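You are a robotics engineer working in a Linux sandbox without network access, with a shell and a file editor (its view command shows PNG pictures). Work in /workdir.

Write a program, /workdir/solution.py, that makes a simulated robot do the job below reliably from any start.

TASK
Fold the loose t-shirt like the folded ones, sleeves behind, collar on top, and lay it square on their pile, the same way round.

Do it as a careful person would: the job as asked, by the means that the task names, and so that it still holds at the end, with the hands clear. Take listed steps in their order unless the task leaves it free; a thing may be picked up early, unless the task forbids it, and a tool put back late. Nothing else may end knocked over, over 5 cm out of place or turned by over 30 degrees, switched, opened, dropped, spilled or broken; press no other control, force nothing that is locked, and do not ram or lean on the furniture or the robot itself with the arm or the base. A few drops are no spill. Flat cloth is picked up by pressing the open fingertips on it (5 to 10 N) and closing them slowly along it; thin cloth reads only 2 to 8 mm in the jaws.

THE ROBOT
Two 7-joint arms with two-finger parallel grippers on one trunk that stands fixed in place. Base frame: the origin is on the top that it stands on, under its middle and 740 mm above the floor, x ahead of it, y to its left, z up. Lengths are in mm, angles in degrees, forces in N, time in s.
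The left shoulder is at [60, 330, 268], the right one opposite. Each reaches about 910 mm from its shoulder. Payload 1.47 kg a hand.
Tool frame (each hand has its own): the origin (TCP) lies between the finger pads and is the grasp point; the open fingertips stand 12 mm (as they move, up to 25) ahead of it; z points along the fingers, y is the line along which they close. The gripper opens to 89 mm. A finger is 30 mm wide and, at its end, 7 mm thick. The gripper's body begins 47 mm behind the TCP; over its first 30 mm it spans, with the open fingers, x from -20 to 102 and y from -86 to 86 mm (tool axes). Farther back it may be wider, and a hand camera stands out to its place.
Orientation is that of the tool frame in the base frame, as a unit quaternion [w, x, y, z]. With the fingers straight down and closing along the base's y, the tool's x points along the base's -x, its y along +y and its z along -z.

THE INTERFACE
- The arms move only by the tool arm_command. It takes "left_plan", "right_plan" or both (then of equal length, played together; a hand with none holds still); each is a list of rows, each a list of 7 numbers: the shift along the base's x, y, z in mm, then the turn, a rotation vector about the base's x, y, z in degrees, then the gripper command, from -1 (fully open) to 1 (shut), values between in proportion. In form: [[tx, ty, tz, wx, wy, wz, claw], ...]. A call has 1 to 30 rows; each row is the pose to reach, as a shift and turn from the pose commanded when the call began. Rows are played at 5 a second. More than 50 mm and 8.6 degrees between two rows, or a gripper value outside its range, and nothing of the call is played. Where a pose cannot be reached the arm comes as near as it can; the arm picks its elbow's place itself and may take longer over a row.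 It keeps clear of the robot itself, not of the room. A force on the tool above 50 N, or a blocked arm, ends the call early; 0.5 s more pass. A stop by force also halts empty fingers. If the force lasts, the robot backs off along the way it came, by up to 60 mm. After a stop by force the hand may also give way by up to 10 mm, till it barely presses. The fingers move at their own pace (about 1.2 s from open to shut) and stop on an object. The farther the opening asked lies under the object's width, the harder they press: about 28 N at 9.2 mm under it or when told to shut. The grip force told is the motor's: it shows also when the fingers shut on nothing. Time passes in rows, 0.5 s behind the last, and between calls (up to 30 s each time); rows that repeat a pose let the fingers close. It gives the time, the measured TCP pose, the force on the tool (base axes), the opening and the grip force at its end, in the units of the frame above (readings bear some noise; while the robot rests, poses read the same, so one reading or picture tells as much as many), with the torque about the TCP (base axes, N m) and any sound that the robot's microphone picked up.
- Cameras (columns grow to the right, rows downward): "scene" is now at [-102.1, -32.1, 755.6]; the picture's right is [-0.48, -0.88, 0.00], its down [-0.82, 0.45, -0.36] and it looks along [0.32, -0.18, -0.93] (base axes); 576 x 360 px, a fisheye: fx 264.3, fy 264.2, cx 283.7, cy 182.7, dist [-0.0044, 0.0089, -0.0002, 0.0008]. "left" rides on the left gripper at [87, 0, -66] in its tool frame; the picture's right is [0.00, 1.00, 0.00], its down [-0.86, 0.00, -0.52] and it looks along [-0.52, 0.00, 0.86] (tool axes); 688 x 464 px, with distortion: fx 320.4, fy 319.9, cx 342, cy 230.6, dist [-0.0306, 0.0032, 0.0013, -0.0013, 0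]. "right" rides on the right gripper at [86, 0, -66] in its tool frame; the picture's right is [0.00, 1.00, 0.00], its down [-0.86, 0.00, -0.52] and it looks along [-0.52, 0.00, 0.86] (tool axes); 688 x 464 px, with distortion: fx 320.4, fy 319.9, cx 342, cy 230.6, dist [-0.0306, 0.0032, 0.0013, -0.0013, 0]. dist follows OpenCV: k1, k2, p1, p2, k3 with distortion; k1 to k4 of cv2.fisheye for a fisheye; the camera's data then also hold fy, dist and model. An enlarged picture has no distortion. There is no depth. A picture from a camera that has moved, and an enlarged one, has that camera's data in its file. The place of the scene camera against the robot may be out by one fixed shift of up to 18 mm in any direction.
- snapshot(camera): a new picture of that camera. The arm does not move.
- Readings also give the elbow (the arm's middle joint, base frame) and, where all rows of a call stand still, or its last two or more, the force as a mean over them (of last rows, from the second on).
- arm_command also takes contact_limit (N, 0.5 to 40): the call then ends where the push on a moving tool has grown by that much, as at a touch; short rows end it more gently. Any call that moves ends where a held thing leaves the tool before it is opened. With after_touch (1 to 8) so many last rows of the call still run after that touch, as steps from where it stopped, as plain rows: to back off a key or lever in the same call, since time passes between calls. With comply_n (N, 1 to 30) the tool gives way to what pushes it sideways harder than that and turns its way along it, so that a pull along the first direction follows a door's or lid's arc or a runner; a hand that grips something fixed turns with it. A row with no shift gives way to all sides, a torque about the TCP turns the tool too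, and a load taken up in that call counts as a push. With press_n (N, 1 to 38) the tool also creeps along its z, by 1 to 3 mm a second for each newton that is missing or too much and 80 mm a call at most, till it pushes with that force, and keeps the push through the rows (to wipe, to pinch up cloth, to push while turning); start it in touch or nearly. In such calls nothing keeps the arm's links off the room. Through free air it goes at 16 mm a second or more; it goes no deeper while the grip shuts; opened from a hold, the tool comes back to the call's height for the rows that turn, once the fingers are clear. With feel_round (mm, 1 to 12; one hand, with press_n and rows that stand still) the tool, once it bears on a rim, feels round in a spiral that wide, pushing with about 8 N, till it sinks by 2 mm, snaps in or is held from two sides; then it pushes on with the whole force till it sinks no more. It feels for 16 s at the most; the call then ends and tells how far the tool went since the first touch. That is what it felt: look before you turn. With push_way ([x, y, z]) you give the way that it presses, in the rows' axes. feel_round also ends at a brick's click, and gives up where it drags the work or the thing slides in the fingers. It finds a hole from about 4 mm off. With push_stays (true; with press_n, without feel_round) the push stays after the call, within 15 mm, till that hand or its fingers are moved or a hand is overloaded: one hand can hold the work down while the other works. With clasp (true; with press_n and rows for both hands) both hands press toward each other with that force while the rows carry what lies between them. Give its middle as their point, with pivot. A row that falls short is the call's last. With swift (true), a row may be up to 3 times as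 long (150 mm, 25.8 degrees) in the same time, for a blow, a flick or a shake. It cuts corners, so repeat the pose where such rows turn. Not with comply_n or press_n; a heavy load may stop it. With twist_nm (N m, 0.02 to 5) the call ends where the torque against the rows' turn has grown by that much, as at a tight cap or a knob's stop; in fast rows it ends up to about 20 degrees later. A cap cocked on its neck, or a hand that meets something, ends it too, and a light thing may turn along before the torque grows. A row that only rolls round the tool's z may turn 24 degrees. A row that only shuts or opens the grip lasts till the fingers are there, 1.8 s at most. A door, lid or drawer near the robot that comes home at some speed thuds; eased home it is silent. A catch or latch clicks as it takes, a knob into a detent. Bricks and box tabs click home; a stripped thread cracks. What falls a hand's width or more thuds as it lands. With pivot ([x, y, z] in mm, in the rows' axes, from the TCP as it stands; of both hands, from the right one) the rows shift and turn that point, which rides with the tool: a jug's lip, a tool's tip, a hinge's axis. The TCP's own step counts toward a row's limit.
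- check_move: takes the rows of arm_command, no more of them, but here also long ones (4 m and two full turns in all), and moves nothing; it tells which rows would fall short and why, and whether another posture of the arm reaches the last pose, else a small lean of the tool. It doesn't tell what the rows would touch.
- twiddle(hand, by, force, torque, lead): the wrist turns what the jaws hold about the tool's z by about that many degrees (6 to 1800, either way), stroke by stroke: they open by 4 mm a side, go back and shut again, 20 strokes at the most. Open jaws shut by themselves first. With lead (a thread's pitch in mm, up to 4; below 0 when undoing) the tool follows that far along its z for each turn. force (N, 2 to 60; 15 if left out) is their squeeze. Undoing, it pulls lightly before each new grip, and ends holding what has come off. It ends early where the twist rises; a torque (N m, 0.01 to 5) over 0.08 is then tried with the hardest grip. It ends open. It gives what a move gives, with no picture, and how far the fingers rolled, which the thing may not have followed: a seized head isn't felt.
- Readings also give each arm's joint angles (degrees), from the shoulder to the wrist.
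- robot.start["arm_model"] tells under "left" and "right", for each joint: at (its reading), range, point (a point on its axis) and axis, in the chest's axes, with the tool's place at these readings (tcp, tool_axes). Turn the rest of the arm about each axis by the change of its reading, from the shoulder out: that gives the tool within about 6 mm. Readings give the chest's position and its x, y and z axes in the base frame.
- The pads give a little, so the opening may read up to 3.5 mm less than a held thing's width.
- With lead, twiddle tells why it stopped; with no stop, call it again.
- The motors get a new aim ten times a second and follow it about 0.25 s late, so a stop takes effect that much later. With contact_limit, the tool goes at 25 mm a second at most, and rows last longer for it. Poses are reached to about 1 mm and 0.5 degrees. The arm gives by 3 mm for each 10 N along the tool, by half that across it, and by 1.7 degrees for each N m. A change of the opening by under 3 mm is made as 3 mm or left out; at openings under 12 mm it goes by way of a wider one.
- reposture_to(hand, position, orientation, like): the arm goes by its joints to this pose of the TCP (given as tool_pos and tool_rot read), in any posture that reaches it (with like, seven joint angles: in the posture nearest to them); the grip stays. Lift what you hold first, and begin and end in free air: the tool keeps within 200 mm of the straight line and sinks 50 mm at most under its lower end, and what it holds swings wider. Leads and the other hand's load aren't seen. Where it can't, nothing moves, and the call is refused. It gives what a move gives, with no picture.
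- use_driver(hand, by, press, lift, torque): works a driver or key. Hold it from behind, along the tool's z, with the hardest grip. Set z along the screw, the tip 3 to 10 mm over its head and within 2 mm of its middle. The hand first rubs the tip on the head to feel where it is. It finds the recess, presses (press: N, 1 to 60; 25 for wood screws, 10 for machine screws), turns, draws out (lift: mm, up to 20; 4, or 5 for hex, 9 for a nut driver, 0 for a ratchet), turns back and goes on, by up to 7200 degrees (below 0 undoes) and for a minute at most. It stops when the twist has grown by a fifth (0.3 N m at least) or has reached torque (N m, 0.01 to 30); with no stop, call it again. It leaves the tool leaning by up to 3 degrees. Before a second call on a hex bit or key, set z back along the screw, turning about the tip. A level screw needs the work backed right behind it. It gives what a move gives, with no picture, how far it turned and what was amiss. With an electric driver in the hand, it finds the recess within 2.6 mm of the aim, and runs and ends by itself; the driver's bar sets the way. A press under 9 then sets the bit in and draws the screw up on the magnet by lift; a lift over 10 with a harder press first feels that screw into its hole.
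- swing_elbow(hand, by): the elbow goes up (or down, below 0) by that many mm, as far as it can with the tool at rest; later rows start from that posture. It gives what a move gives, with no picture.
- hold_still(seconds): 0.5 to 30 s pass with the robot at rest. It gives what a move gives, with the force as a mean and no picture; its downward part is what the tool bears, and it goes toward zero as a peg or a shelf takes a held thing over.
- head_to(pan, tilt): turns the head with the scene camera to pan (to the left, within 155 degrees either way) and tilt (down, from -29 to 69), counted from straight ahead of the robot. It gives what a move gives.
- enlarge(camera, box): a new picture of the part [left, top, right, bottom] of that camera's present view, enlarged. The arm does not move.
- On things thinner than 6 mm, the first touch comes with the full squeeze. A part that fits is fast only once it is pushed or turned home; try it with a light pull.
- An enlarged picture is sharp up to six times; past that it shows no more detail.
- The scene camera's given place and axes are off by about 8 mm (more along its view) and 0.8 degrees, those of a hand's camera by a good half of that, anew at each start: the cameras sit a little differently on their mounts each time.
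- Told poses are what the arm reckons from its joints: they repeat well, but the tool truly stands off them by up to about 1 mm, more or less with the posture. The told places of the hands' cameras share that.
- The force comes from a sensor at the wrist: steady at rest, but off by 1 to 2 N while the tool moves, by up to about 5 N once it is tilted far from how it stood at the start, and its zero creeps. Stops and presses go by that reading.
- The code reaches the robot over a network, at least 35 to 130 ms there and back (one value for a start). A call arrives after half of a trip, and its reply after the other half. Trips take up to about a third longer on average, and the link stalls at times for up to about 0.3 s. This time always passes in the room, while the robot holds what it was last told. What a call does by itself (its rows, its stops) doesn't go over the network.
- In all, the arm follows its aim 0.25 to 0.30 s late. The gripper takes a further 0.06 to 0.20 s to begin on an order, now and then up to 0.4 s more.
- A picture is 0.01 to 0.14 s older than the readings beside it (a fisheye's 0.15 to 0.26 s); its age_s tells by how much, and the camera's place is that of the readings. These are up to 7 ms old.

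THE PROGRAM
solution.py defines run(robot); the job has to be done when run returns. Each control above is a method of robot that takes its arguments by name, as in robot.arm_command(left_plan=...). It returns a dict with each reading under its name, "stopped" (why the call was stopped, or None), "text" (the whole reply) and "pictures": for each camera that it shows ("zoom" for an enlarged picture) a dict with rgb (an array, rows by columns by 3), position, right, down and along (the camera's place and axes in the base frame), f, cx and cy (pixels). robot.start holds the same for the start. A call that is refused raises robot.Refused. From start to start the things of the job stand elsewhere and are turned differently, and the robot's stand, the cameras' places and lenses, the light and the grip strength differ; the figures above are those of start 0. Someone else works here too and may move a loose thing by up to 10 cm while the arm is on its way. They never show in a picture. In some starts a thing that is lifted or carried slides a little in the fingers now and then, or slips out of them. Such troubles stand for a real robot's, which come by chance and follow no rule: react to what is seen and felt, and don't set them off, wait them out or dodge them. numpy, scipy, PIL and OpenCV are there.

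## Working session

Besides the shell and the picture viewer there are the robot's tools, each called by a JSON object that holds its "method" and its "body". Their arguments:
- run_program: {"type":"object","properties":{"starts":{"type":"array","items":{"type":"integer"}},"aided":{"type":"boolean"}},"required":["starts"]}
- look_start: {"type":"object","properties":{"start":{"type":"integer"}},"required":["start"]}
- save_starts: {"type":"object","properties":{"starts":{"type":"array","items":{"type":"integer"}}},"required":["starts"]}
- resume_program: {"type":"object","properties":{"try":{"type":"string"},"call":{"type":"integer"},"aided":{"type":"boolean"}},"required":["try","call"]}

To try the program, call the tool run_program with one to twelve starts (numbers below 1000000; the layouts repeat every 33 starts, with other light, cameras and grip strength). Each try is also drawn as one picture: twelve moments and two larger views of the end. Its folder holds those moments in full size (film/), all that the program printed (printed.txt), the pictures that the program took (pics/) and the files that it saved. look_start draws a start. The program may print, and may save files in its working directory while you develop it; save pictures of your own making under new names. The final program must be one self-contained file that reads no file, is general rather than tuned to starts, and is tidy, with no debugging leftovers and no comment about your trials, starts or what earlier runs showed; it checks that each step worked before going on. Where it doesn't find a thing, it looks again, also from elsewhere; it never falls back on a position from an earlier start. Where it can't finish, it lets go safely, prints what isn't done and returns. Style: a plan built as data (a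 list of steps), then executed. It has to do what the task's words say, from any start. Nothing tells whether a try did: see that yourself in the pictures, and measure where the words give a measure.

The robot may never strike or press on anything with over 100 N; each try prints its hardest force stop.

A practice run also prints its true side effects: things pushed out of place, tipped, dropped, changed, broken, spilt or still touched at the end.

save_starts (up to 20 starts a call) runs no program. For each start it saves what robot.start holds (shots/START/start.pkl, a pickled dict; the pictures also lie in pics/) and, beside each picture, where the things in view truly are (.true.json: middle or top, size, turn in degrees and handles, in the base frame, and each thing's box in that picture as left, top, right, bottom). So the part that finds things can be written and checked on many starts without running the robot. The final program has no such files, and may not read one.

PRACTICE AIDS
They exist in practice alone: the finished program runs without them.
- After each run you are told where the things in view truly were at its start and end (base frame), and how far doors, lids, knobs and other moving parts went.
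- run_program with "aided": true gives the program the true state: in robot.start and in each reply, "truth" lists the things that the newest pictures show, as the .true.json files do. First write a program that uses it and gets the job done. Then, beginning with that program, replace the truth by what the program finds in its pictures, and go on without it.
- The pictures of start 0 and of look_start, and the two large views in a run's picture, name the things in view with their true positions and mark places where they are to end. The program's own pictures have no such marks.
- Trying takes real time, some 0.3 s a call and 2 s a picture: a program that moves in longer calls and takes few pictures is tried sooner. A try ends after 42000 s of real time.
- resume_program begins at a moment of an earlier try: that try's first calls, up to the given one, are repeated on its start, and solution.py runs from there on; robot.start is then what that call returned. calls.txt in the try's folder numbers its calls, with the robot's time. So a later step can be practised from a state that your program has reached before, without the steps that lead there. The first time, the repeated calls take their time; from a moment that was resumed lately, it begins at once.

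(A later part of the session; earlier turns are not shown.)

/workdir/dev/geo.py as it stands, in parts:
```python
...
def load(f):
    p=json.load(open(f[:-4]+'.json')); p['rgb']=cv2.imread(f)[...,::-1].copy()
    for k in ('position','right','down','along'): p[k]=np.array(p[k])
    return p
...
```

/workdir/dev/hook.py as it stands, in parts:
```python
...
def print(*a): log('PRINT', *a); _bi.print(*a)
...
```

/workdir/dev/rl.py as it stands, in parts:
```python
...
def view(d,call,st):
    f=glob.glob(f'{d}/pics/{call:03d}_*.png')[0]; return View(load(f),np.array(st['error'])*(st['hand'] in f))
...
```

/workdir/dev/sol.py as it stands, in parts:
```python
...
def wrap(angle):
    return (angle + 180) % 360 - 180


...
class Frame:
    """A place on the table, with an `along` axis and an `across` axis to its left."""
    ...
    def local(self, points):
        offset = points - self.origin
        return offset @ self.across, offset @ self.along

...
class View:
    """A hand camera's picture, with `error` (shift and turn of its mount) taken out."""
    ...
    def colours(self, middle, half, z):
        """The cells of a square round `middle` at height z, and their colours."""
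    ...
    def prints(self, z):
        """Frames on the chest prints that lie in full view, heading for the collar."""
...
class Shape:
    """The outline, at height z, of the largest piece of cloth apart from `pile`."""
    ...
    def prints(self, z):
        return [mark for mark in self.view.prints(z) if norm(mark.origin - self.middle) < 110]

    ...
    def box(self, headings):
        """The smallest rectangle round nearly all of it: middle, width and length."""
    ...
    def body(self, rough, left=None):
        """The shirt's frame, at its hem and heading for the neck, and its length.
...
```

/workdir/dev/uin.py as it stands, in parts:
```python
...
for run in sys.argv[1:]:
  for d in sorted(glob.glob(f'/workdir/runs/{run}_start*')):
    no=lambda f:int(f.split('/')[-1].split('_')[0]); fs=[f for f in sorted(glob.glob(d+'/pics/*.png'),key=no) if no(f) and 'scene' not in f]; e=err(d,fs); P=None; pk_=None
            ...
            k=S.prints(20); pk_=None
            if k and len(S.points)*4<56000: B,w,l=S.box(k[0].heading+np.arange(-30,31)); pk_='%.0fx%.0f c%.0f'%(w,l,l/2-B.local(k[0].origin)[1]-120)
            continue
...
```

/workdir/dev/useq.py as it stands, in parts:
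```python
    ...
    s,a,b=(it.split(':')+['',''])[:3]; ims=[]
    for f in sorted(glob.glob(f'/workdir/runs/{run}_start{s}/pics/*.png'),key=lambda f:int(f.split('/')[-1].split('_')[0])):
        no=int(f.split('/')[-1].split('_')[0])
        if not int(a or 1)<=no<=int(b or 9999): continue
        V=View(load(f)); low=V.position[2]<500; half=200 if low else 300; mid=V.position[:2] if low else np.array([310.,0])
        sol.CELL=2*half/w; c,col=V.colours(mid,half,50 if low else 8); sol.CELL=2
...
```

View /workdir/view/b.png

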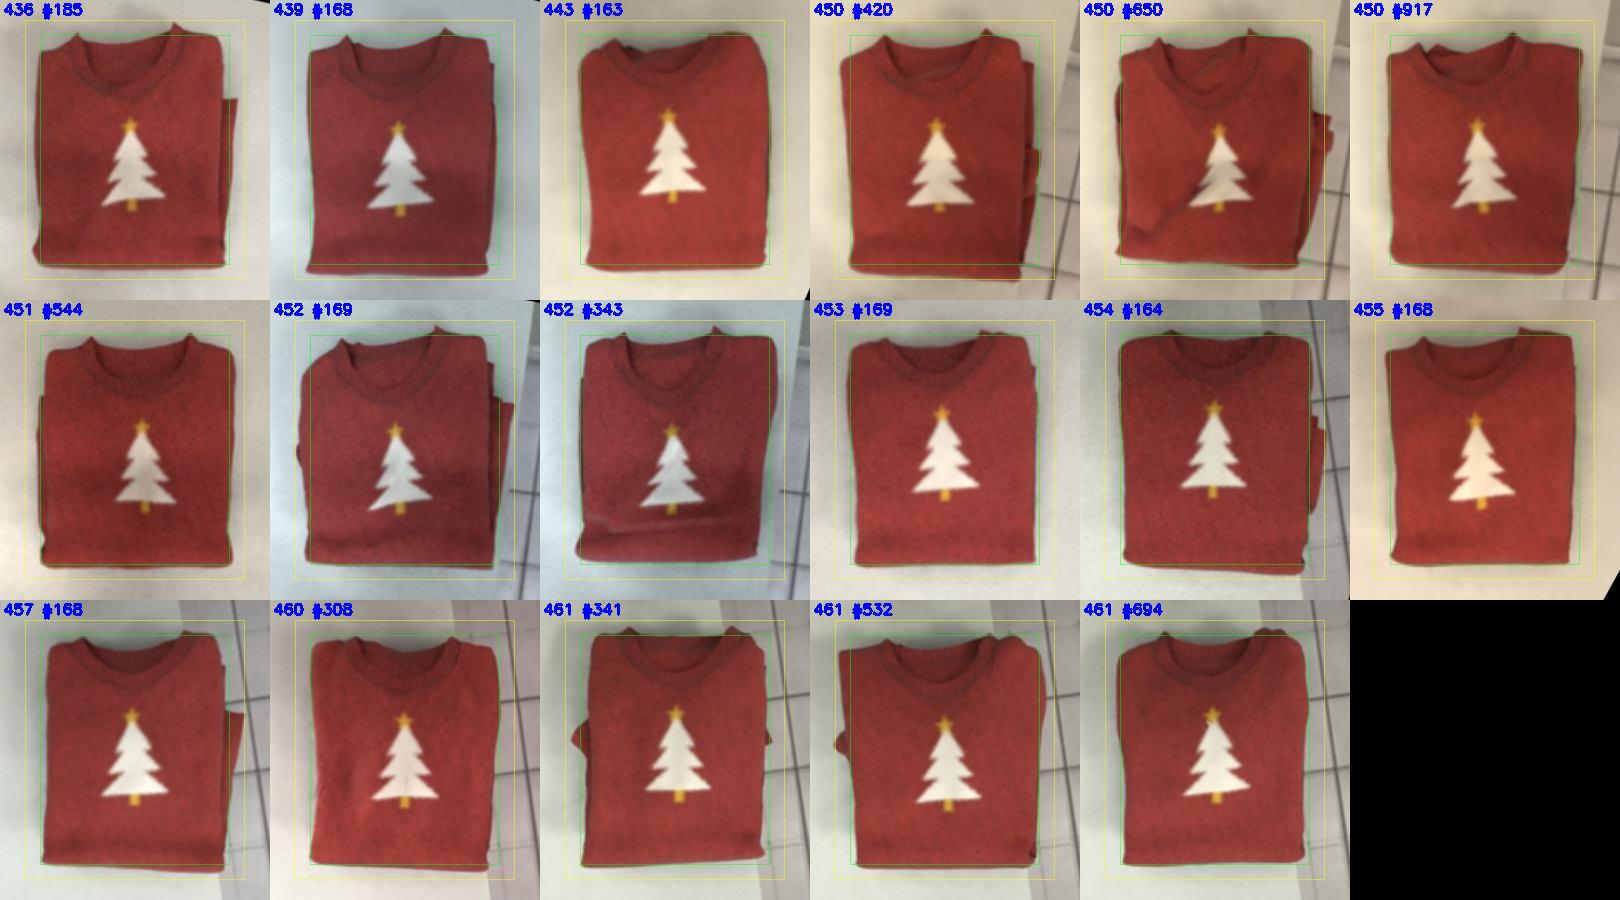

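View /workdir/view/a.png

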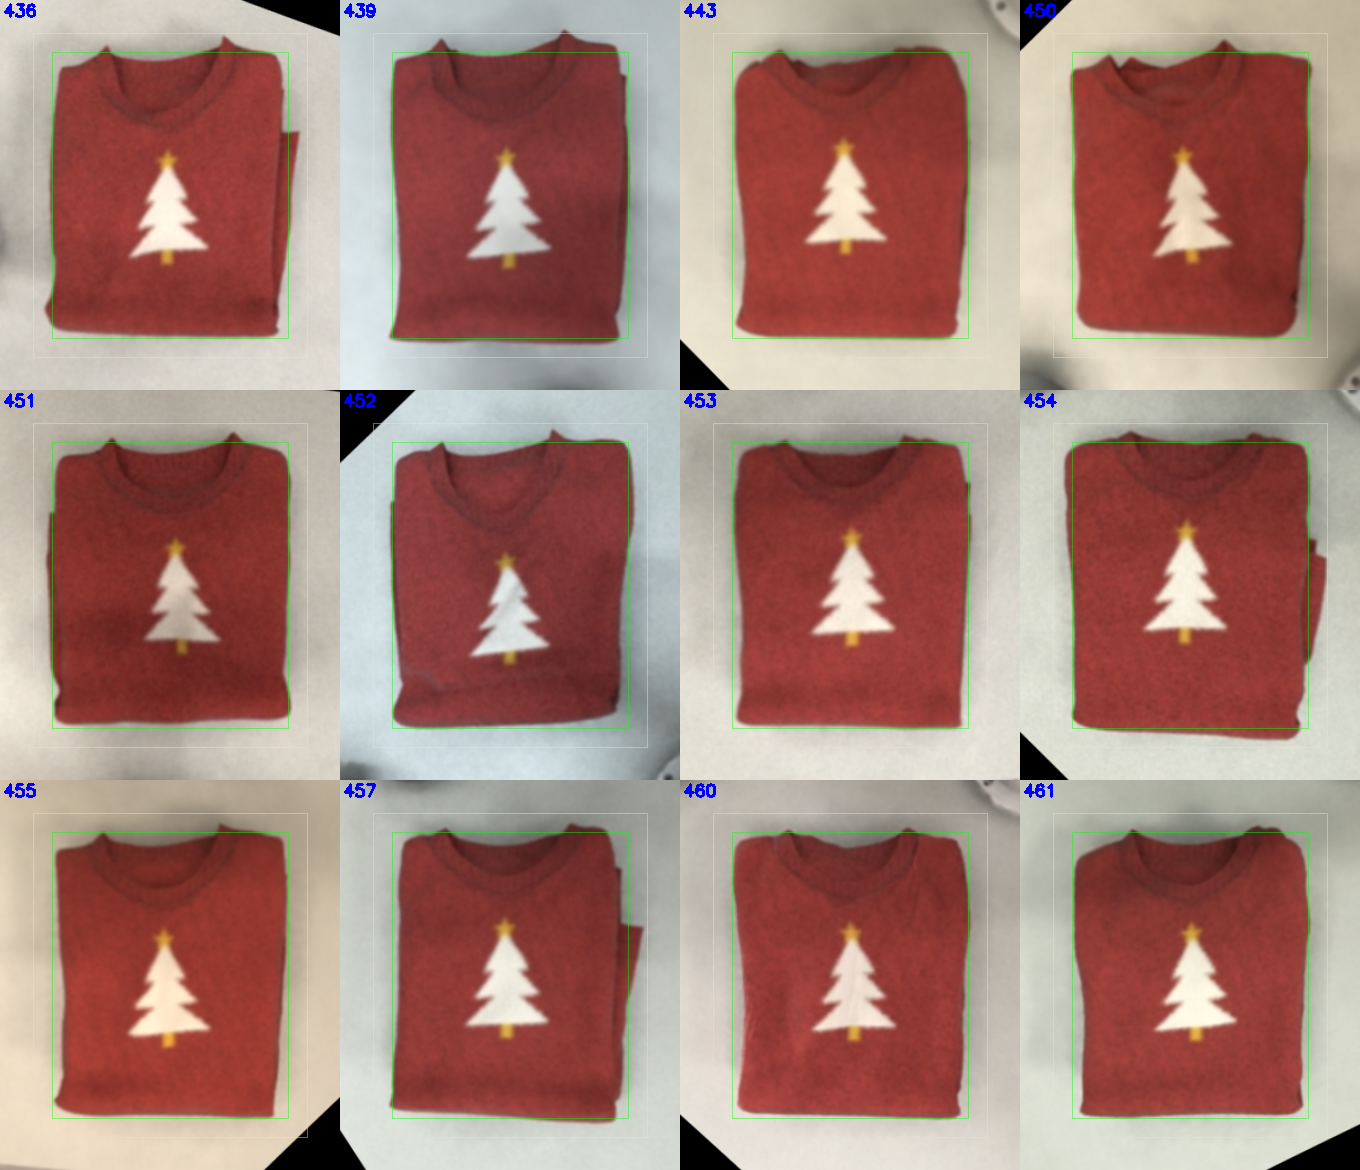

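```bash
cd /workdir/dev; cat useq.py; cat > last4.py <<'EOF'
"""last4.py run start:pic ... : flat, one side, two sides, packet, stack - rectified, contrast raised"""
import sys; from rl import *; import sol
rows=[]
for a in sys.argv[1:]:
    run,s,n=a.split(':'); d=f'/workdir/runs/{run}_start{s}'; no=lambda f:int(f.split('/')[-1].split('_')[0])
    fs=[f for f in sorted(glob.glob(d+'/pics/*.png'),key=no) if 0<no(f)<=int(n)]; hi=[f for f in fs if load(f)['position'][2]>540]
    A=[Shape(View(load(f)),Frame((315,355*(1 if 'left' in f else -1)),0),640,10) for f in hi[-6:]]
    k=max(i for i,S in enumerate(A) if not S.face_up); ims=[]
    for S,z in [(A[k-1],8),(A[k],12),(A[k+1],15),(Shape(View(load(fs[-1])),None,700,50),50)]:
        m=S.prints(z+6); h=m[0].heading if m else 0
        sol.CELL=1; c,col=S.view.colours(S.middle,260,z); sol.CELL=2
        g=col[...,0]/np.median(col[230:290,200:320,0]); im=np.clip((g-.55)*330,0,255).astype(np.uint8)[::-1,::-1].copy(); N=len(im)
        im=cv2.warpAffine(im,cv2.getRotationMatrix2D((N/2,N/2),-h,1.7 if m else 1),(N,N))[30:-30,75:-75].copy(); cv2.putText(im,s,(3,14),0,.5,0,2); ims.append(im)
    rows.append(np.hstack(ims))
cv2.imwrite('/workdir/view/a.png',np.vstack(rows))
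EOF
python3 last4.py 033:457:168 033:454:164 033:436:185
```

```text
"""useq.py run width ncols starts[:first[:last]]: rectified hand pictures of unhooked runs"""
import sys; from rl import *; import sol
run,w,n=sys.argv[1],int(sys.argv[2]),int(sys.argv[3]); rows=[]
for it in sys.argv[4:]:
    s,a,b=(it.split(':')+['',''])[:3]; ims=[]
    for f in sorted(glob.glob(f'/workdir/runs/{run}_start{s}/pics/*.png'),key=lambda f:int(f.split('/')[-1].split('_')[0])):
        no=int(f.split('/')[-1].split('_')[0])
        if not int(a or 1)<=no<=int(b or 9999): continue
        V=View(load(f)); low=V.position[2]<500; half=200 if low else 300; mid=V.position[:2] if low else np.array([310.,0])
        sol.CELL=2*half/w; c,col=V.colours(mid,half,50 if low else 8); sol.CELL=2
        im=np.clip(col*200/max(np.percentile(col,85),30),0,255).astype(np.uint8)[::-1,::-1,::-1][:w,:w].copy(); lab=f'{s} {no}'
        cv2.putText(im,lab,(2,12),0,.4,(0,0,0),3); cv2.putText(im,lab,(2,12),0,.4,(0,255,255),1); ims.append(im)
    for i in range(0,len(ims),n): rows.append(np.hstack((ims[i:i+n]+[ims[0]*0]*n)[:n]))
cv2.imwrite('/workdir/view/a.png',np.vstack(rows))
```

View /workdir/view/a.png

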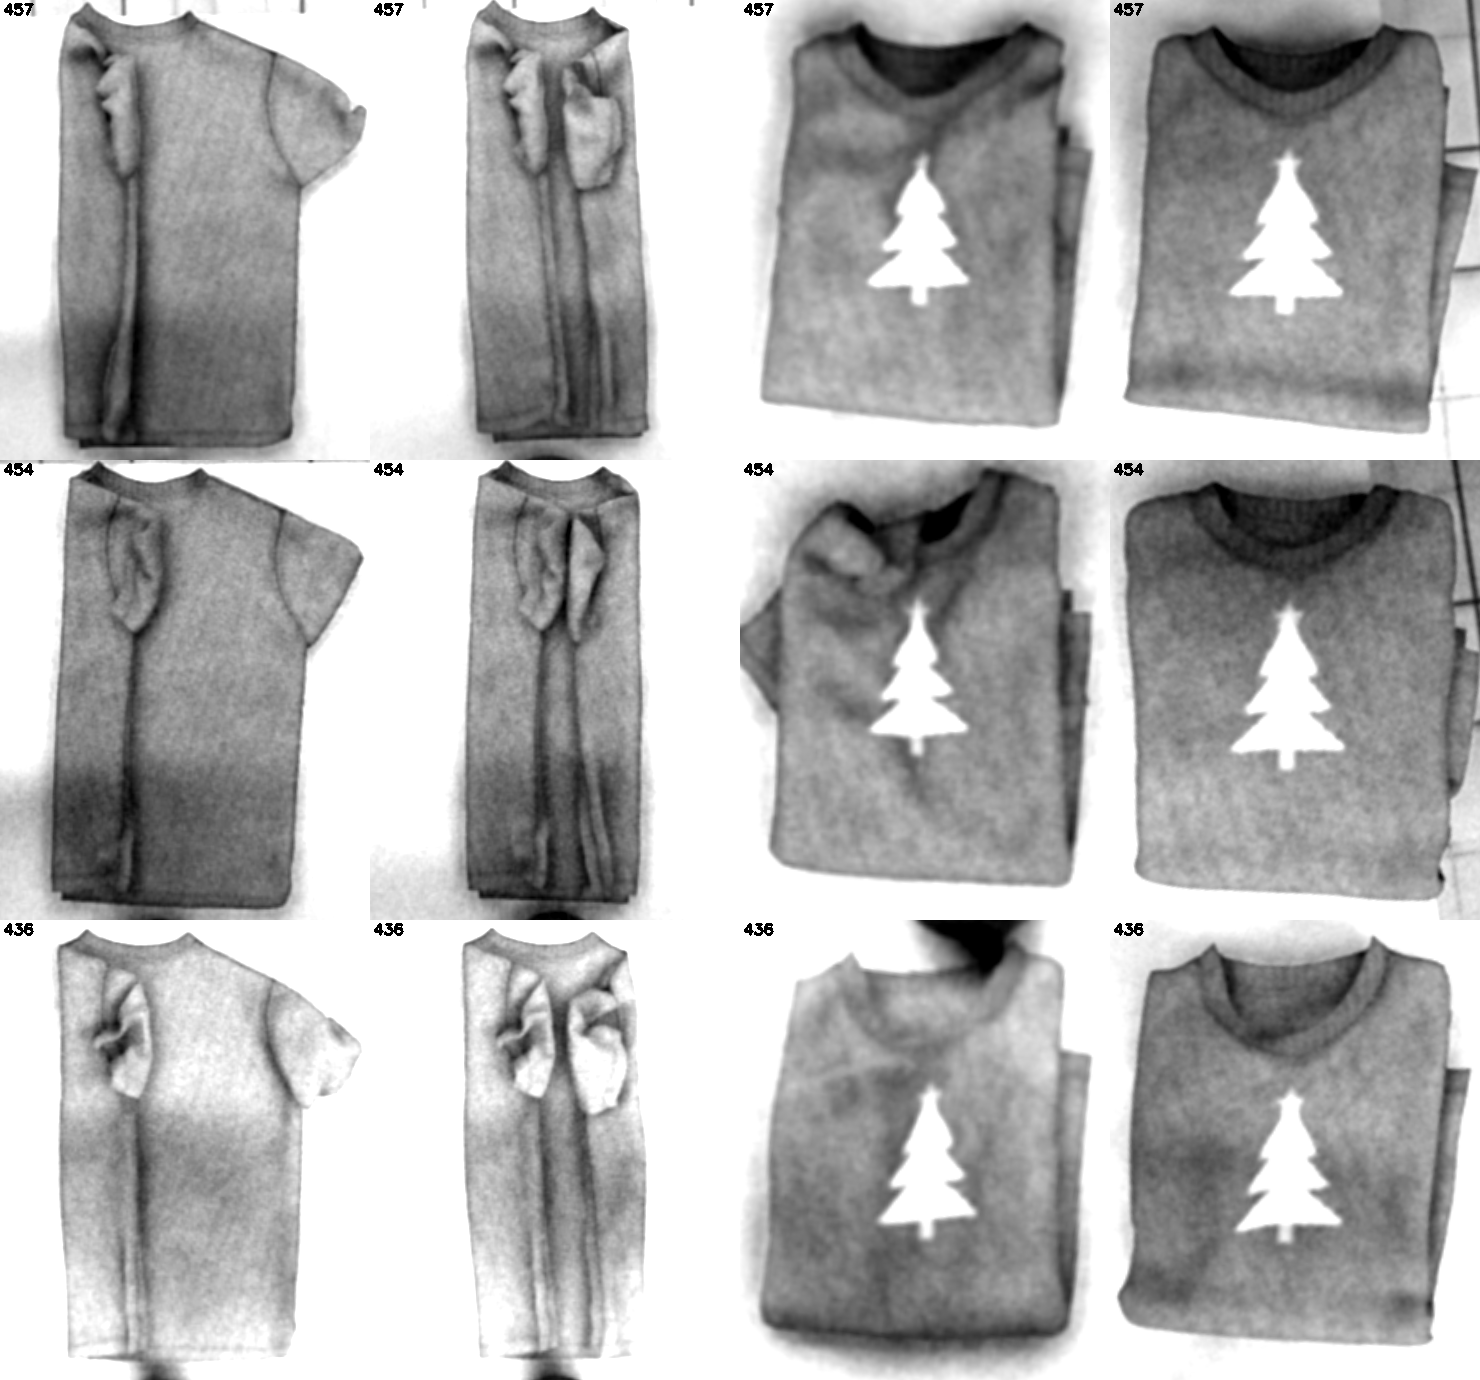

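```bash
cd /workdir/dev; cat > skew.py <<'EOF'
import sys,pickle; from rl import *; import sol
out=[]
for run in sys.argv[1:]:
  for d in sorted(glob.glob(f'/workdir/runs/{run}_start*')):
    no=lambda f:int(f.split('/')[-1].split('_')[0]); prev=None
    for f in sorted(glob.glob(d+'/pics/*.png'),key=no):
        if no(f)<35: continue
        V=View(load(f))
        if V.position[2]<540 or V.axes[2,2]>-.9: continue
        try: S=Shape(V,Frame((315,358*(1 if 'left' in f else -1)),0),640,12)
        except Trouble: continue
        k=S.prints(20)
        if k and prev is not None and len(S.points)*4<52000 and 58000<len(prev.points)*4<85000 and not prev.face_up:
            try: B,L=prev.body(Frame((prev.points[:,0].min(),prev.middle[1]),0))
            except Trouble: prev=S; continue
            if L<390: prev=S; continue
            def ed(Q,Fr,s,at):
                a,b=Fr.local(Q.points); m=abs(b-at)<10; return (s*a[m]>0).sum()*4/20
            pre=np.array([[ed(prev,B,s,at) for at in (25,120,215,300,L-50)] for s in (1,-1)])
            S2=Shape(V,Frame((315,358*(1 if 'left' in f else -1)),0),640,12); a,b=B.local(S2.points); top=np.percentile(b,99)+2
            post=np.array([[ed(S2,B,s,top-at) for at in (25,75,125,185)] for s in (1,-1)])
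            sl=np.degrees(np.arctan2(b[abs(a-55)<12].max()-b[abs(a+55)<12].max(),110))
            M,w,l=S2.box(k[0].heading+np.arange(-30,31))
            out.append((d[14:],no(f),'left' in f,B.heading,B.origin,pre,post,sl,B.local(k[0].origin)[0],wrap(k[0].heading-180-B.heading),w,l))
            print(d[14:].replace('start',''),no(f),'LR'['right' in f],'h%3.0f'%B.heading,'pre',pre[0].round().astype(int),pre[1].round().astype(int),'post',post[0].round().astype(int),post[1].round().astype(int),'slant %.0f print %.0f %.0f'%out[-1][7:10],'%.0fx%.0f'%(w,l))
        prev=S
pickle.dump(out,open('skew.pkl','wb'))
for h in (True,False):
    o=[x for x in out if x[2]==h]; print(len(o)); 
    for i in (5,6,7,8,9): print(np.median([x[i] for x in o],axis=0).ravel(),'sd',np.std([x[i] for x in o],axis=0).ravel())
EOF
python3 skew.py 030 032 033
```

```text
030_330 144 L h -1 pre [86 88 88 84 80] [86 89 88 86 87] post [ 95 100 106  74] [ 87  87 116  84] slant 1 print 4 3 198x225
030_332 140 L h -1 pre [79 86 83 82 77] [87 86 87 85 84] post [80 83 94 73] [90 90 92 87] slant -0 print -6 2 171x225
030_335 324 R h  2 pre [80 86 83 79 77] [94 88 86 84 82] post [83 79 72 69] [ 97 107 112  48] slant -6 print -3 4 183x197
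030_335 501 R h  5 pre [87 86 86 78 76] [89 88 90 85 83] post [ 97 101 105  65] [76 80 79 90] slant -2 print 5 9 183x219
030_335 954 R h  7 pre [85 88 79 69 61] [89 93 92 89 85] post [ 93  99 101  59] [87 86 86 43] slant -2 print 3 12 185x190
030_335 1337 R h  1 pre [89 90 90 83 77] [88 92 86 87 88] post [90 93 93 84] [86 90 90 85] slant -1 print 16 4 180x212
030_337 140 R h  5 pre [88 90 87 84 82] [90 91 90 90 83] post [88 89 90 75] [95 92 90 75] slant -4 print -3 7 180x207
030_338 143 R h  4 pre [85 85 85 82 79] [85 89 88 88 85] post [ 97 104 107  74] [84 87 86 82] slant -3 print 1 7 188x215
030_338 347 R h  3 pre [79 86 87 88 88] [84 85 86 84 86] post [93 92 90 82] [80 81 82 84] slant -4 print 3 2 172x205
030_340 143 R h -1 pre [82 84 84 80 75] [84 84 86 82 82] post [87 87 86 72] [84 92 90 86] slant 2 print -0 2 171x218
030_342 137 L h  3 pre [86 85 84 82 81] [84 87 85 84 80] post [93 94 94 75] [80 82 91 84] slant -3 print 3 3 178x216
030_346 125 L h  4 pre [84 85 82 82 78] [86 85 87 84 82] post [92 95 98 72] [ 82  85 113  94] slant -1 print -3 6 187x225
030_351 145 R h  2 pre [87 88 87 82 78] [96 89 88 86 84] post [93 94 92 75] [86 95 89 81] slant -1 print 2 5 182x214
030_352 132 R h  1 pre [83 86 84 80 76] [84 87 89 87 84] post [86 88 88 75] [91 99 96 88] slant 0 print -4 3 178x227
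030_353 140 R h  2 pre [81 87 86 84 88] [85 88 89 86 80] post [102 104 104  83] [80 94 82 74] slant 1 print 9 4 189x228
030_360 134 L h  0 pre [78 81 80 80 80] [82 83 82 78 76] post [88 90 90 70] [80 95 87 84] slant -2 print -5 4 173x220
032_397 134 L h -0 pre [79 85 83 81 80] [85 84 84 82 80] post [88 88 91 70] [82 82 84 84] slant -0 print -5 5 170x216
032_399 144 L h  1 pre [81 83 82 79 73] [82 84 86 84 87] post [82 86 85 64] [ 87  87 102  93] slant 0 print -5 3 175x217
032_400 129 L h  4 pre [87 88 85 81 75] [88 89 87 86 83] post [91 91 91 71] [ 89  90 103  92] slant -1 print 2 4 182x223
032_401 145 R h  4 pre [81 86 84 85 84] [84 86 83 82 76] post [83 82 77 76] [ 89  94 102  88] slant -4 print -6 2 174x230
032_402 146 L h  0 pre [80 84 82 80 80] [89 84 84 86 84] post [85 88 92 76] [ 85  84 101  87] slant 0 print -2 1 177x225
032_405 140 L h  0 pre [81 82 82 82 80] [82 84 86 84 84] post [87 86 86 78] [89 84 83 81] slant 0 print 5 4 169x209
032_407 144 L h -0 pre [84 86 84 81 80] [82 84 84 81 79] post [82 82 93 72] [87 91 93 86] slant -4 print -2 2 172x215
032_409 135 L h  1 pre [82 88 84 82 82] [88 84 84 80 76] post [92 94 95 78] [80 81 85 71] slant 2 print 3 1 172x225
032_410 149 L h -2 pre [82 85 84 83 84] [90 86 84 84 80] post [96 96 95 58] [80 88 94 14] slant -4 print 2 1 185x199
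032_410 468 L h  4 pre [77 82 80 76 70] [87 83 84 83 81] post [84 86 84 67] [85 83 83 70] slant -1 print -1 3 167x207
032_413 145 L h -1 pre [87 90 86 82 80] [94 88 86 86 85] post [86 88 97 71] [ 96  98 107  90] slant -4 print -3 6 186x226
032_414 180 L h  1 pre [78 83 84 82 80] [82 83 79 78 79] post [90 90 96 73] [77 76 77 82] slant -1 print -0 2 168x214
032_415 136 L h -0 pre [84 86 84 83 79] [86 84 86 84 81] post [83 84 86 71] [ 94  94 114  97] slant -2 print -7 5 180x225
033_436 145 R h  3 pre [84 86 88 84 81] [83 88 92 88 87] post [91 92 90 72] [91 91 92 87] slant -2 print 0 5 180x218
033_439 143 R h  3 pre [79 86 85 80 80] [84 86 90 87 86] post [85 86 86 71] [88 88 89 87] slant -2 print -6 3 171x228
033_443 145 L h  0 pre [81 84 86 82 80] [84 84 85 85 82] post [90 90 92 78] [ 80  84 101  88] slant -1 print -4 4 178x225
033_450 148 R h  1 pre [86 86 84 80 76] [84 90 89 88 88] post [86 86 85 60] [91 89 86 62] slant -1 print -3 5 172x199
033_450 393 R h  3 pre [83 84 80 78 76] [85 84 83 82 83] post [89 92 92 72] [77 77 82 88] slant -1 print 4 7 170x227
033_450 625 R h  4 pre [85 89 87 86 84] [100  88  86  85  79] post [ 97 101  96  75] [ 82  90 107  97] slant -2 print 14 11 190x216
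033_450 892 R h  3 pre [78 85 84 81 84] [86 87 88 87 85] post [80 85 83 70] [90 88 87 91] slant -1 print -1 5 170x220
033_451 135 R h  4 pre [86 83 75 80 54] [ 84  91  98 108 119] post [83 89 89 65] [100 102 105  89] slant -1 print 12 -5 193x204
033_451 505 R h -4 pre [82 88 90 87 85] [92 90 88 87 87] post [78 77 87 80] [103 103 101  88] slant -1 print -8 -2 182x218
033_452 144 R h  2 pre [82 86 86 85 84] [84 90 87 87 82] post [94 96 95 74] [86 94 89 56] slant -2 print 1 5 185x213
033_452 318 R h  1 pre [81 86 88 84 86] [87 84 81 78 76] post [82 78 75 79] [88 92 93 83] slant -2 print 4 6 169x214
033_453 149 L h  2 pre [84 84 84 84 84] [86 84 85 84 83] post [91 92 92 78] [82 81 90 81] slant -3 print -0 2 174x217
033_454 146 L h -0 pre [84 88 85 82 79] [85 86 87 84 84] post [88 88 88 69] [ 89  90 119  90] slant -0 print -10 4 185x224
033_455 148 L h -1 pre [80 86 82 81 77] [84 86 88 86 84] post [83 84 90 61] [89 88 84 62] slant 1 print -7 2 171x203
033_457 150 L h  3 pre [85 88 87 82 78] [82 86 86 86 83] post [92 93 92 71] [84 84 86 86] slant -1 print -1 7 174x223
033_460 289 L h -2 pre [85 87 88 88 86] [86 84 82 82 83] post [92 92 93 79] [82 80 82 88] slant 1 print 0 5 174x218
033_461 321 L h -1 pre [82 84 81 80 76] [83 83 82 78 78] post [79 77 91 62] [ 94 104  98  68] slant -2 print -5 8 187x203
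033_461 515 L h  3 pre [83 83 81 79 76] [84 84 89 88 86] post [ 95  99 100  82] [76 78 91 85] slant -1 print 11 3 183x212
033_461 677 L h  0 pre [83 85 84 80 78] [86 83 86 86 87] post [84 84 88 61] [92 90 92 89] slant -2 print -8 4 175x213
26
[82.4 85.1 84.  82.  79.8 85.6 84.  85.3 84.1 83. ] sd [2.7 2.2 2.  2.1 3.3 2.9 1.8 2.1 2.7 3.1]
[88.  89.  91.8 71.7 85.2 85.9 92.1 85.6] sd [ 4.8  5.4  4.9  6.   5.3  6.3 11.4 15.8]
[-1.2] sd [1.5]
[-2.1] sd [4.6]
[3.5] sd [1.7]
22
[83.  86.  85.6 82.1 79.6 85.3 87.9 88.4 86.6 84.4] sd [3.  1.8 3.4 3.9 7.8 4.5 2.5 3.5 5.4 8.1]
[88.4 90.5 89.9 73.8 87.4 91.6 89.3 85.4] sd [ 6.2  7.8  9.   6.6  6.7  7.   8.6 14.1]
[-2.] sd [1.7]
[1.1] sd [6.2]
[4.9] sd [3.6]
```

```bash
cd /workdir/runs; for r in $(ls | cut -c1-3 | uniq | tail -22); do f=$(ls ${r}_*/solution.py | head -1); echo "== $r $(grep -h 'slack = \|slack\b.*if\|target = PILE\|^PACKET_WIDTH\|LANDING), ' $f | tr -s ' ' | cut -c1-135 | tr '\n' '|')"; done; cat ../dev/h_var.py; cat ../dev/h_lay.py; ls ../dev
```

```text
== 012 
== 013 
== 014  target = PILE_WIDTH + (TUNE["sleeve"] if along > 200 else TUNE["hem"]) - across|
== 015  target = PILE_WIDTH + (TUNE["sleeve"] if along > 200 else TUNE["hem"]) - across|
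== 016  target = PILE_WIDTH + (TUNE["sleeve"] if along > 200 else TUNE["hem"]) - across|
== 017  target = PILE_WIDTH + (TUNE["sleeve"] if along > 200 else TUNE["hem"]) - across|
== 018  target = PILE_WIDTH + (TUNE["sleeve"] if along > 200 else TUNE["hem"]) - across|
== 019  target = PILE_WIDTH + (TUNE["sleeve"] if along > 200 else TUNE["hem"]) - across|
== 020  across, along, slack = TUNE["sleeve"] if hand_side == side else (half_width - 16, 35, 10)| target = PILE_WIDTH + slack - across|
== 021  (across, along), slack = (sleeve, TUNE["slack"]) if hand_side == side else (hem, 13)| target = PILE_WIDTH + slack - across|
== 022  (across, along), slack = (sleeve, 32) if hand_side == side else (hem, 13)| target = PILE_WIDTH + slack - across|
== 023  (across, along), slack = (sleeve, 32) if hand_side == side else (hem, 13)| target = PILE_WIDTH + slack - across|
== 024  (across, along), slack = (sleeve, 32) if hand_side == side else (hem, 13)| target = PILE_WIDTH + slack - across|
== 025  (across, along), slack = (sleeve, 32) if hand_side == side else (hem, 13)| target = PILE_WIDTH + slack - across|
== 026  (across, along), slack = (sleeve, 32) if hand_side == side else (hem, 13)| target = PILE_WIDTH + slack - across|
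== 027  (across, along), slack = (sleeve, 32) if hand_side == side else (hem, 13)| target = PILE_WIDTH + slack - across|
== 028 PACKET_WIDTH, PACKET_LENGTH = 184, 218 # without corners and the collar's tips| (across, along), slack = (sleeve, 32) if hand_side == side else (hem, 13)| target = PILE_WIDTH + slack - across| path.arc(body.at(side * 81, pull + LANDING), 22, 120, 12, -stoop * body.along)|
== 029 PACKET_WIDTH, PACKET_LENGTH = 184, 220 # without corners and the collar's tips| (across, along), slack = (sleeve, 32) if hand_side == side else (hem, 13)| target = PILE_WIDTH + slack - across| path.arc(body.at(side * 81, pull + LANDING), 22, 120, 12, -stoop * body.along)|
== 030 PACKET_WIDTH, PACKET_LENGTH = 182, 220 # without corners and the collar's tips| (across, along), slack = (sleeve, 22 - 4 * side) if hand_side == side else (hem, 13)| target = PILE_WIDTH + slack - across| path.arc(body.at(side * 77, pull + LANDING), 22, 120, 12, -stoop * body.along)|
== 031 PACKET_WIDTH, PACKET_LENGTH = 182, 220 # without corners and the collar's tips| (across, along), slack = (sleeve, 22 - 4 * side) if hand_side == side else (hem, 13)| target = PILE_WIDTH + slack - across| path.arc(body.at(side * 77, pull + LANDING), 22, 120, 12, -stoop * body.along)|
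== 032 PACKET_WIDTH, PACKET_LENGTH = 182, 220 # without corners and the collar's tips| (across, along), slack = (sleeve, 22 - 4 * side) if hand_side == side else (hem, 13)| target = PILE_WIDTH + slack - across| path.arc(body.at(side * 77, pull + LANDING), 22, 120, 12, -stoop * body.along)|
== 033 PACKET_WIDTH, PACKET_LENGTH = 182, 220 # without corners and the collar's tips| (across, along), slack = (sleeve, 22 - 4 * side) if hand_side == side else (hem, 13)| target = PILE_WIDTH + slack - across| path.arc(body.at(side * 77, pull + LANDING), 22, 120, 12, -stoop * body.along)|
G['limit']=4800
VAR={}
SET={}
def _pt(self, r, paths, key):
    J=G['job']
    if J.walled and paths['left'].keys[key][2] > 400:
        for c in ('left','right','scene'): self.robot.snapshot(camera=c)
        t=G['truth'].get('tee'); log(' HANG', G['n'], t and (t['centre'], t['own_corners'], t['neck']))
_wrapm(Arms, 'pull_taut', _pt)
PILES={0:(274,341,193),1:(321,390,170),2:(253,151,191),3:(198,157,189),4:(279,409,175),5:(275,-282,357),6:(190,120,180),7:(106,-542,359),8:(221,-165,2),9:(166,545,157),10:(285,-226,23),11:(271,268,193),12:(167,511,171),13:(185,550,160),14:(259,145,176),15:(169,523,198),16:(321,382,184),17:(318,222,161),18:(275,258,152),19:(252,482,175),20:(212,513,167),21:(217,-117,27),22:(273,-402,347),23:(219,-143,16),24:(300,341,158),26:(295,279,179),27:(266,210,200),28:(233,68,165),29:(216,169,188),30:(281,512,214),31:(237,141,171),32:(265,154,160)}
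def _lay(self, r):
    if 'layout' not in G:
        G['layout']=s=min(PILES,key=lambda k:norm(self.pile.origin-PILES[k][:2])+2*abs(wrap(self.pile.heading-PILES[k][2])))
        G['fault']=list(VAR.get(s,[])); globals().update(SET.get(s,{})); log('TUNE',s,VAR.get(s),SET.get(s))
_wrapm(Job,'measure_pile',_lay)
all.sh
base0.py
base1.py
build.sh
cal.py
cal2.py
cen.py
dbg.py
ends.py
ev.py
exp6.py
exp7.py
exp8.py
ext.py
fin.py
flare.py
geo.py
grid.py
h_drag.py
h_fault.py
h_lay.py
h_see.py
h_t.py
h_var.py
h_which.py
half.py
hc.py
hems.py
hf.py
hook.py
iktest.py
insp.py
its.txt
k410.py
last4.py
lay.py
lays.py
m1.txt
m2.txt
maps.py
mock.py
mont.py
mont0.py
mont1.py
nth.sh
pkt.py
pre1.py
pre2.py
rl.py
rs.py
scan.py
seq.py
shear.py
shr.py
sidechk.py
sidef.py
sides.py
skew.pkl
skew.py
slv.py
sol.py
solution027.py
solution029.py
solution030.py
solution032.py
solution033.py
src018
src020
src021
src022
src023
src026
src027
src029
src030
src032
src033
stagings.pkl
stick.py
sub.py
t.py
top.py
tops.py
tr.py
tr2.py
tr3.py
uin.py
useq.py
which.py
why.py
wid.py
zoom.py
```

```bash
cd /workdir/dev; cat > pkm.py <<'EOF'
import sys,pickle; from rl import *; import sol
ims=[]
for o in pickle.load(open('skew.pkl','rb'))[-int(sys.argv[1]):]:
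    f=glob.glob(f'/workdir/runs/{o[0]}/pics/{o[1]:03d}_*.png')[0]; V=View(load(f)); S=Shape(V,Frame((315,358*(1 if 'left' in f else -1)),0),640,15)
    k=S.prints(20)[0]; M,w,l=S.box(k.heading+np.arange(-30,31))
    sol.CELL=1.25; c,col=V.colours(M.origin,200,15); sol.CELL=2
    g=col[...,0]/np.median(col[100:220,100:220,0]); im=np.clip((g-.5)*300,0,255).astype(np.uint8)[::-1,::-1].copy(); N=len(im)
    im=cv2.warpAffine(im,cv2.getRotationMatrix2D((N/2,N/2),-M.heading,1),(N,N))[45:-50,60:-60].copy(); cv2.putText(im,f'{o[0][-3:]} {o[1]} {w:.0f}x{l:.0f}',(3,12),0,.42,0,1); ims.append(im)
ims+=[ims[0]*0]*(-len(ims)%8)
cv2.imwrite('/workdir/view/a.png',np.vstack([np.hstack(ims[i:i+8]) for i in range(0,len(ims),8)]))
EOF
python3 pkm.py 32
```

```text
(no output)
```

View /workdir/view/a.png

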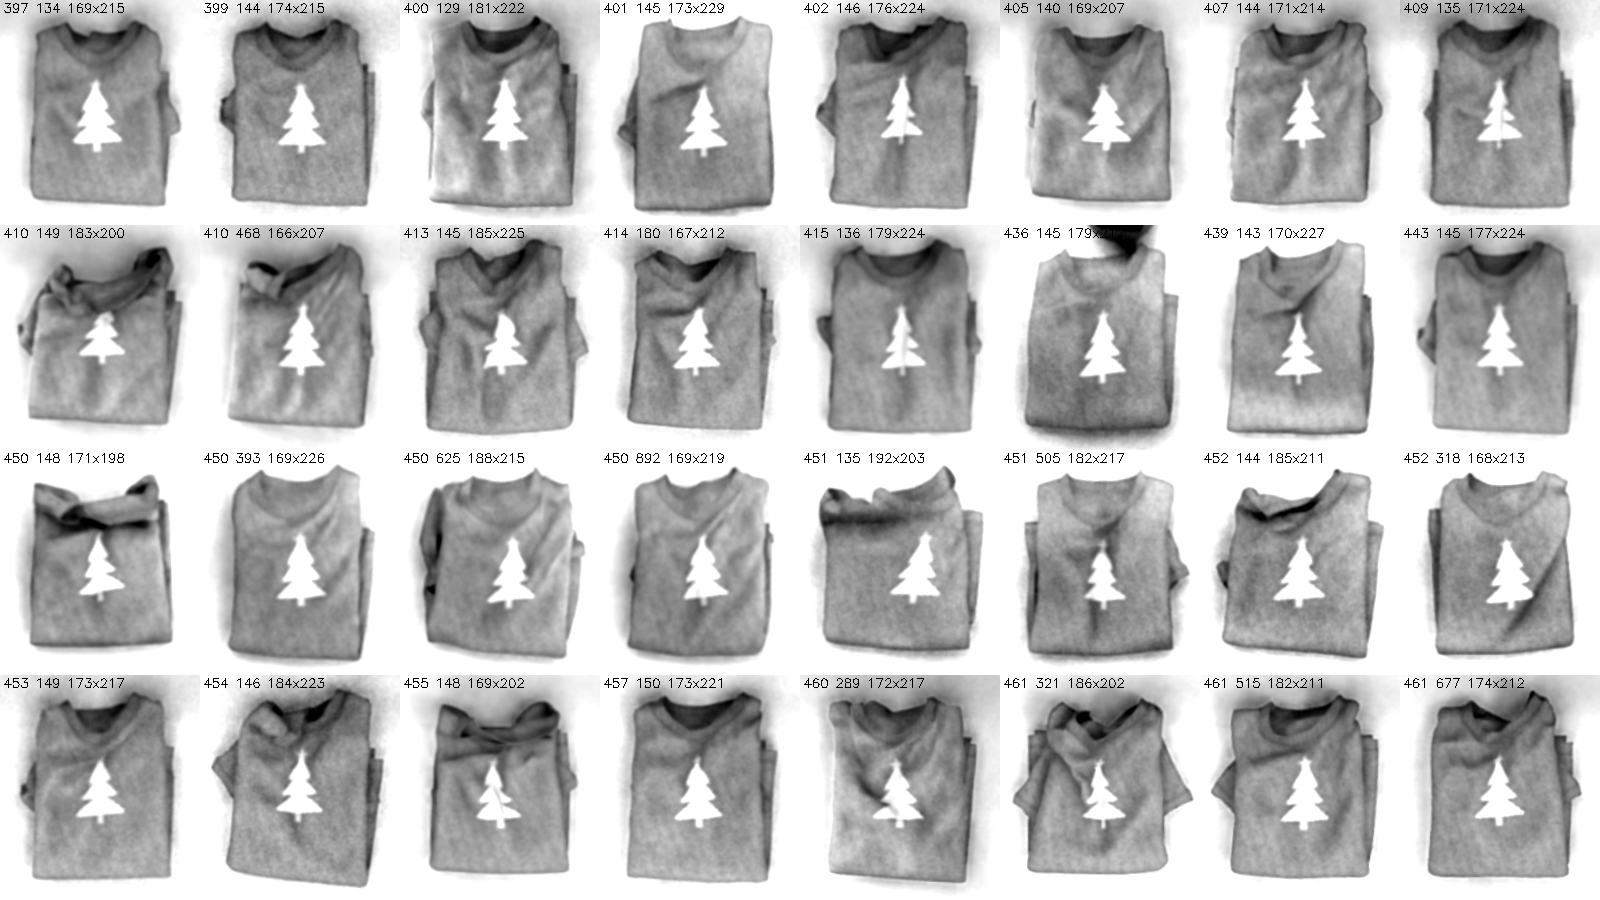

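```bash
cd /workdir/dev; python3 useq.py 033 300 5 460:85:185 461:85:185 451:75:160 ; python3 - <<'EOF'
import pickle; from rl import *
for o in pickle.load(open('skew.pkl','rb')):
    f=glob.glob(f'/workdir/runs/{o[0]}/pics/{o[1]:03d}_*.png')[0]; V=View(load(f)); S=Shape(V,Frame((315,358*(1 if 'left' in f else -1)),0),640,15)
    k=S.prints(20)[0]; M,w,l=S.box(k.heading+np.arange(-30,31)); a,b=M.local(k.origin)
    if l<210: print(o[0],o[1],np.array([w-182,l-220,a,l/2-b-120,wrap(k.heading-M.heading)]),'print to fold %.0f'%(l/2+b))
    else: print('%.0f/%.0f'%(l,l/2+b),end=' ')
EOF
```

```text
225/109 224/105 030_start335 324 [ -0.5 -24.4  -9.6  -1.1  -3. ] print to fold 77
218/97 030_start335 954 [  1.8 -30.8   2.2 -24.6  12. ] print to fold 94
211/90 030_start337 140 [ -2.7 -14.2   0.7  -8.    4. ] print to fold 94
214/90 030_start338 347 [-10.5 -16.4   1.4 -13.   -3. ] print to fold 97
217/90 214/97 223/109 213/93 226/95 226/99 219/104 215/101 215/99 222/108 229/100 224/114 032_start405 140 [-13.5 -12.7  -5.2 -10.4   3. ] print to fold 98
214/104 224/108 032_start410 149 [  1.1 -20.5  -1.2 -22.8  -6. ] print to fold 102
032_start410 468 [-16.2 -12.9  -0.3 -12.1  -2. ] print to fold 99
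225/107 212/101 224/107 217/93 227/96 224/108 033_start450 148 [-10.7 -21.9   1.9 -12.4   6. ] print to fold 91
226/101 215/92 219/97 033_start451 135 [  9.5 -16.6 -20.5  -8.5  -9. ] print to fold 92
217/90 211/90 213/89 217/103 223/111 033_start455 148 [-12.8 -17.8   6.7  -8.5   2. ] print to fold 91
221/103 217/99 033_start461 321 [  3.9 -17.9  -0.7  -9.3   5. ] print to fold 91
211/97 212/99 
```

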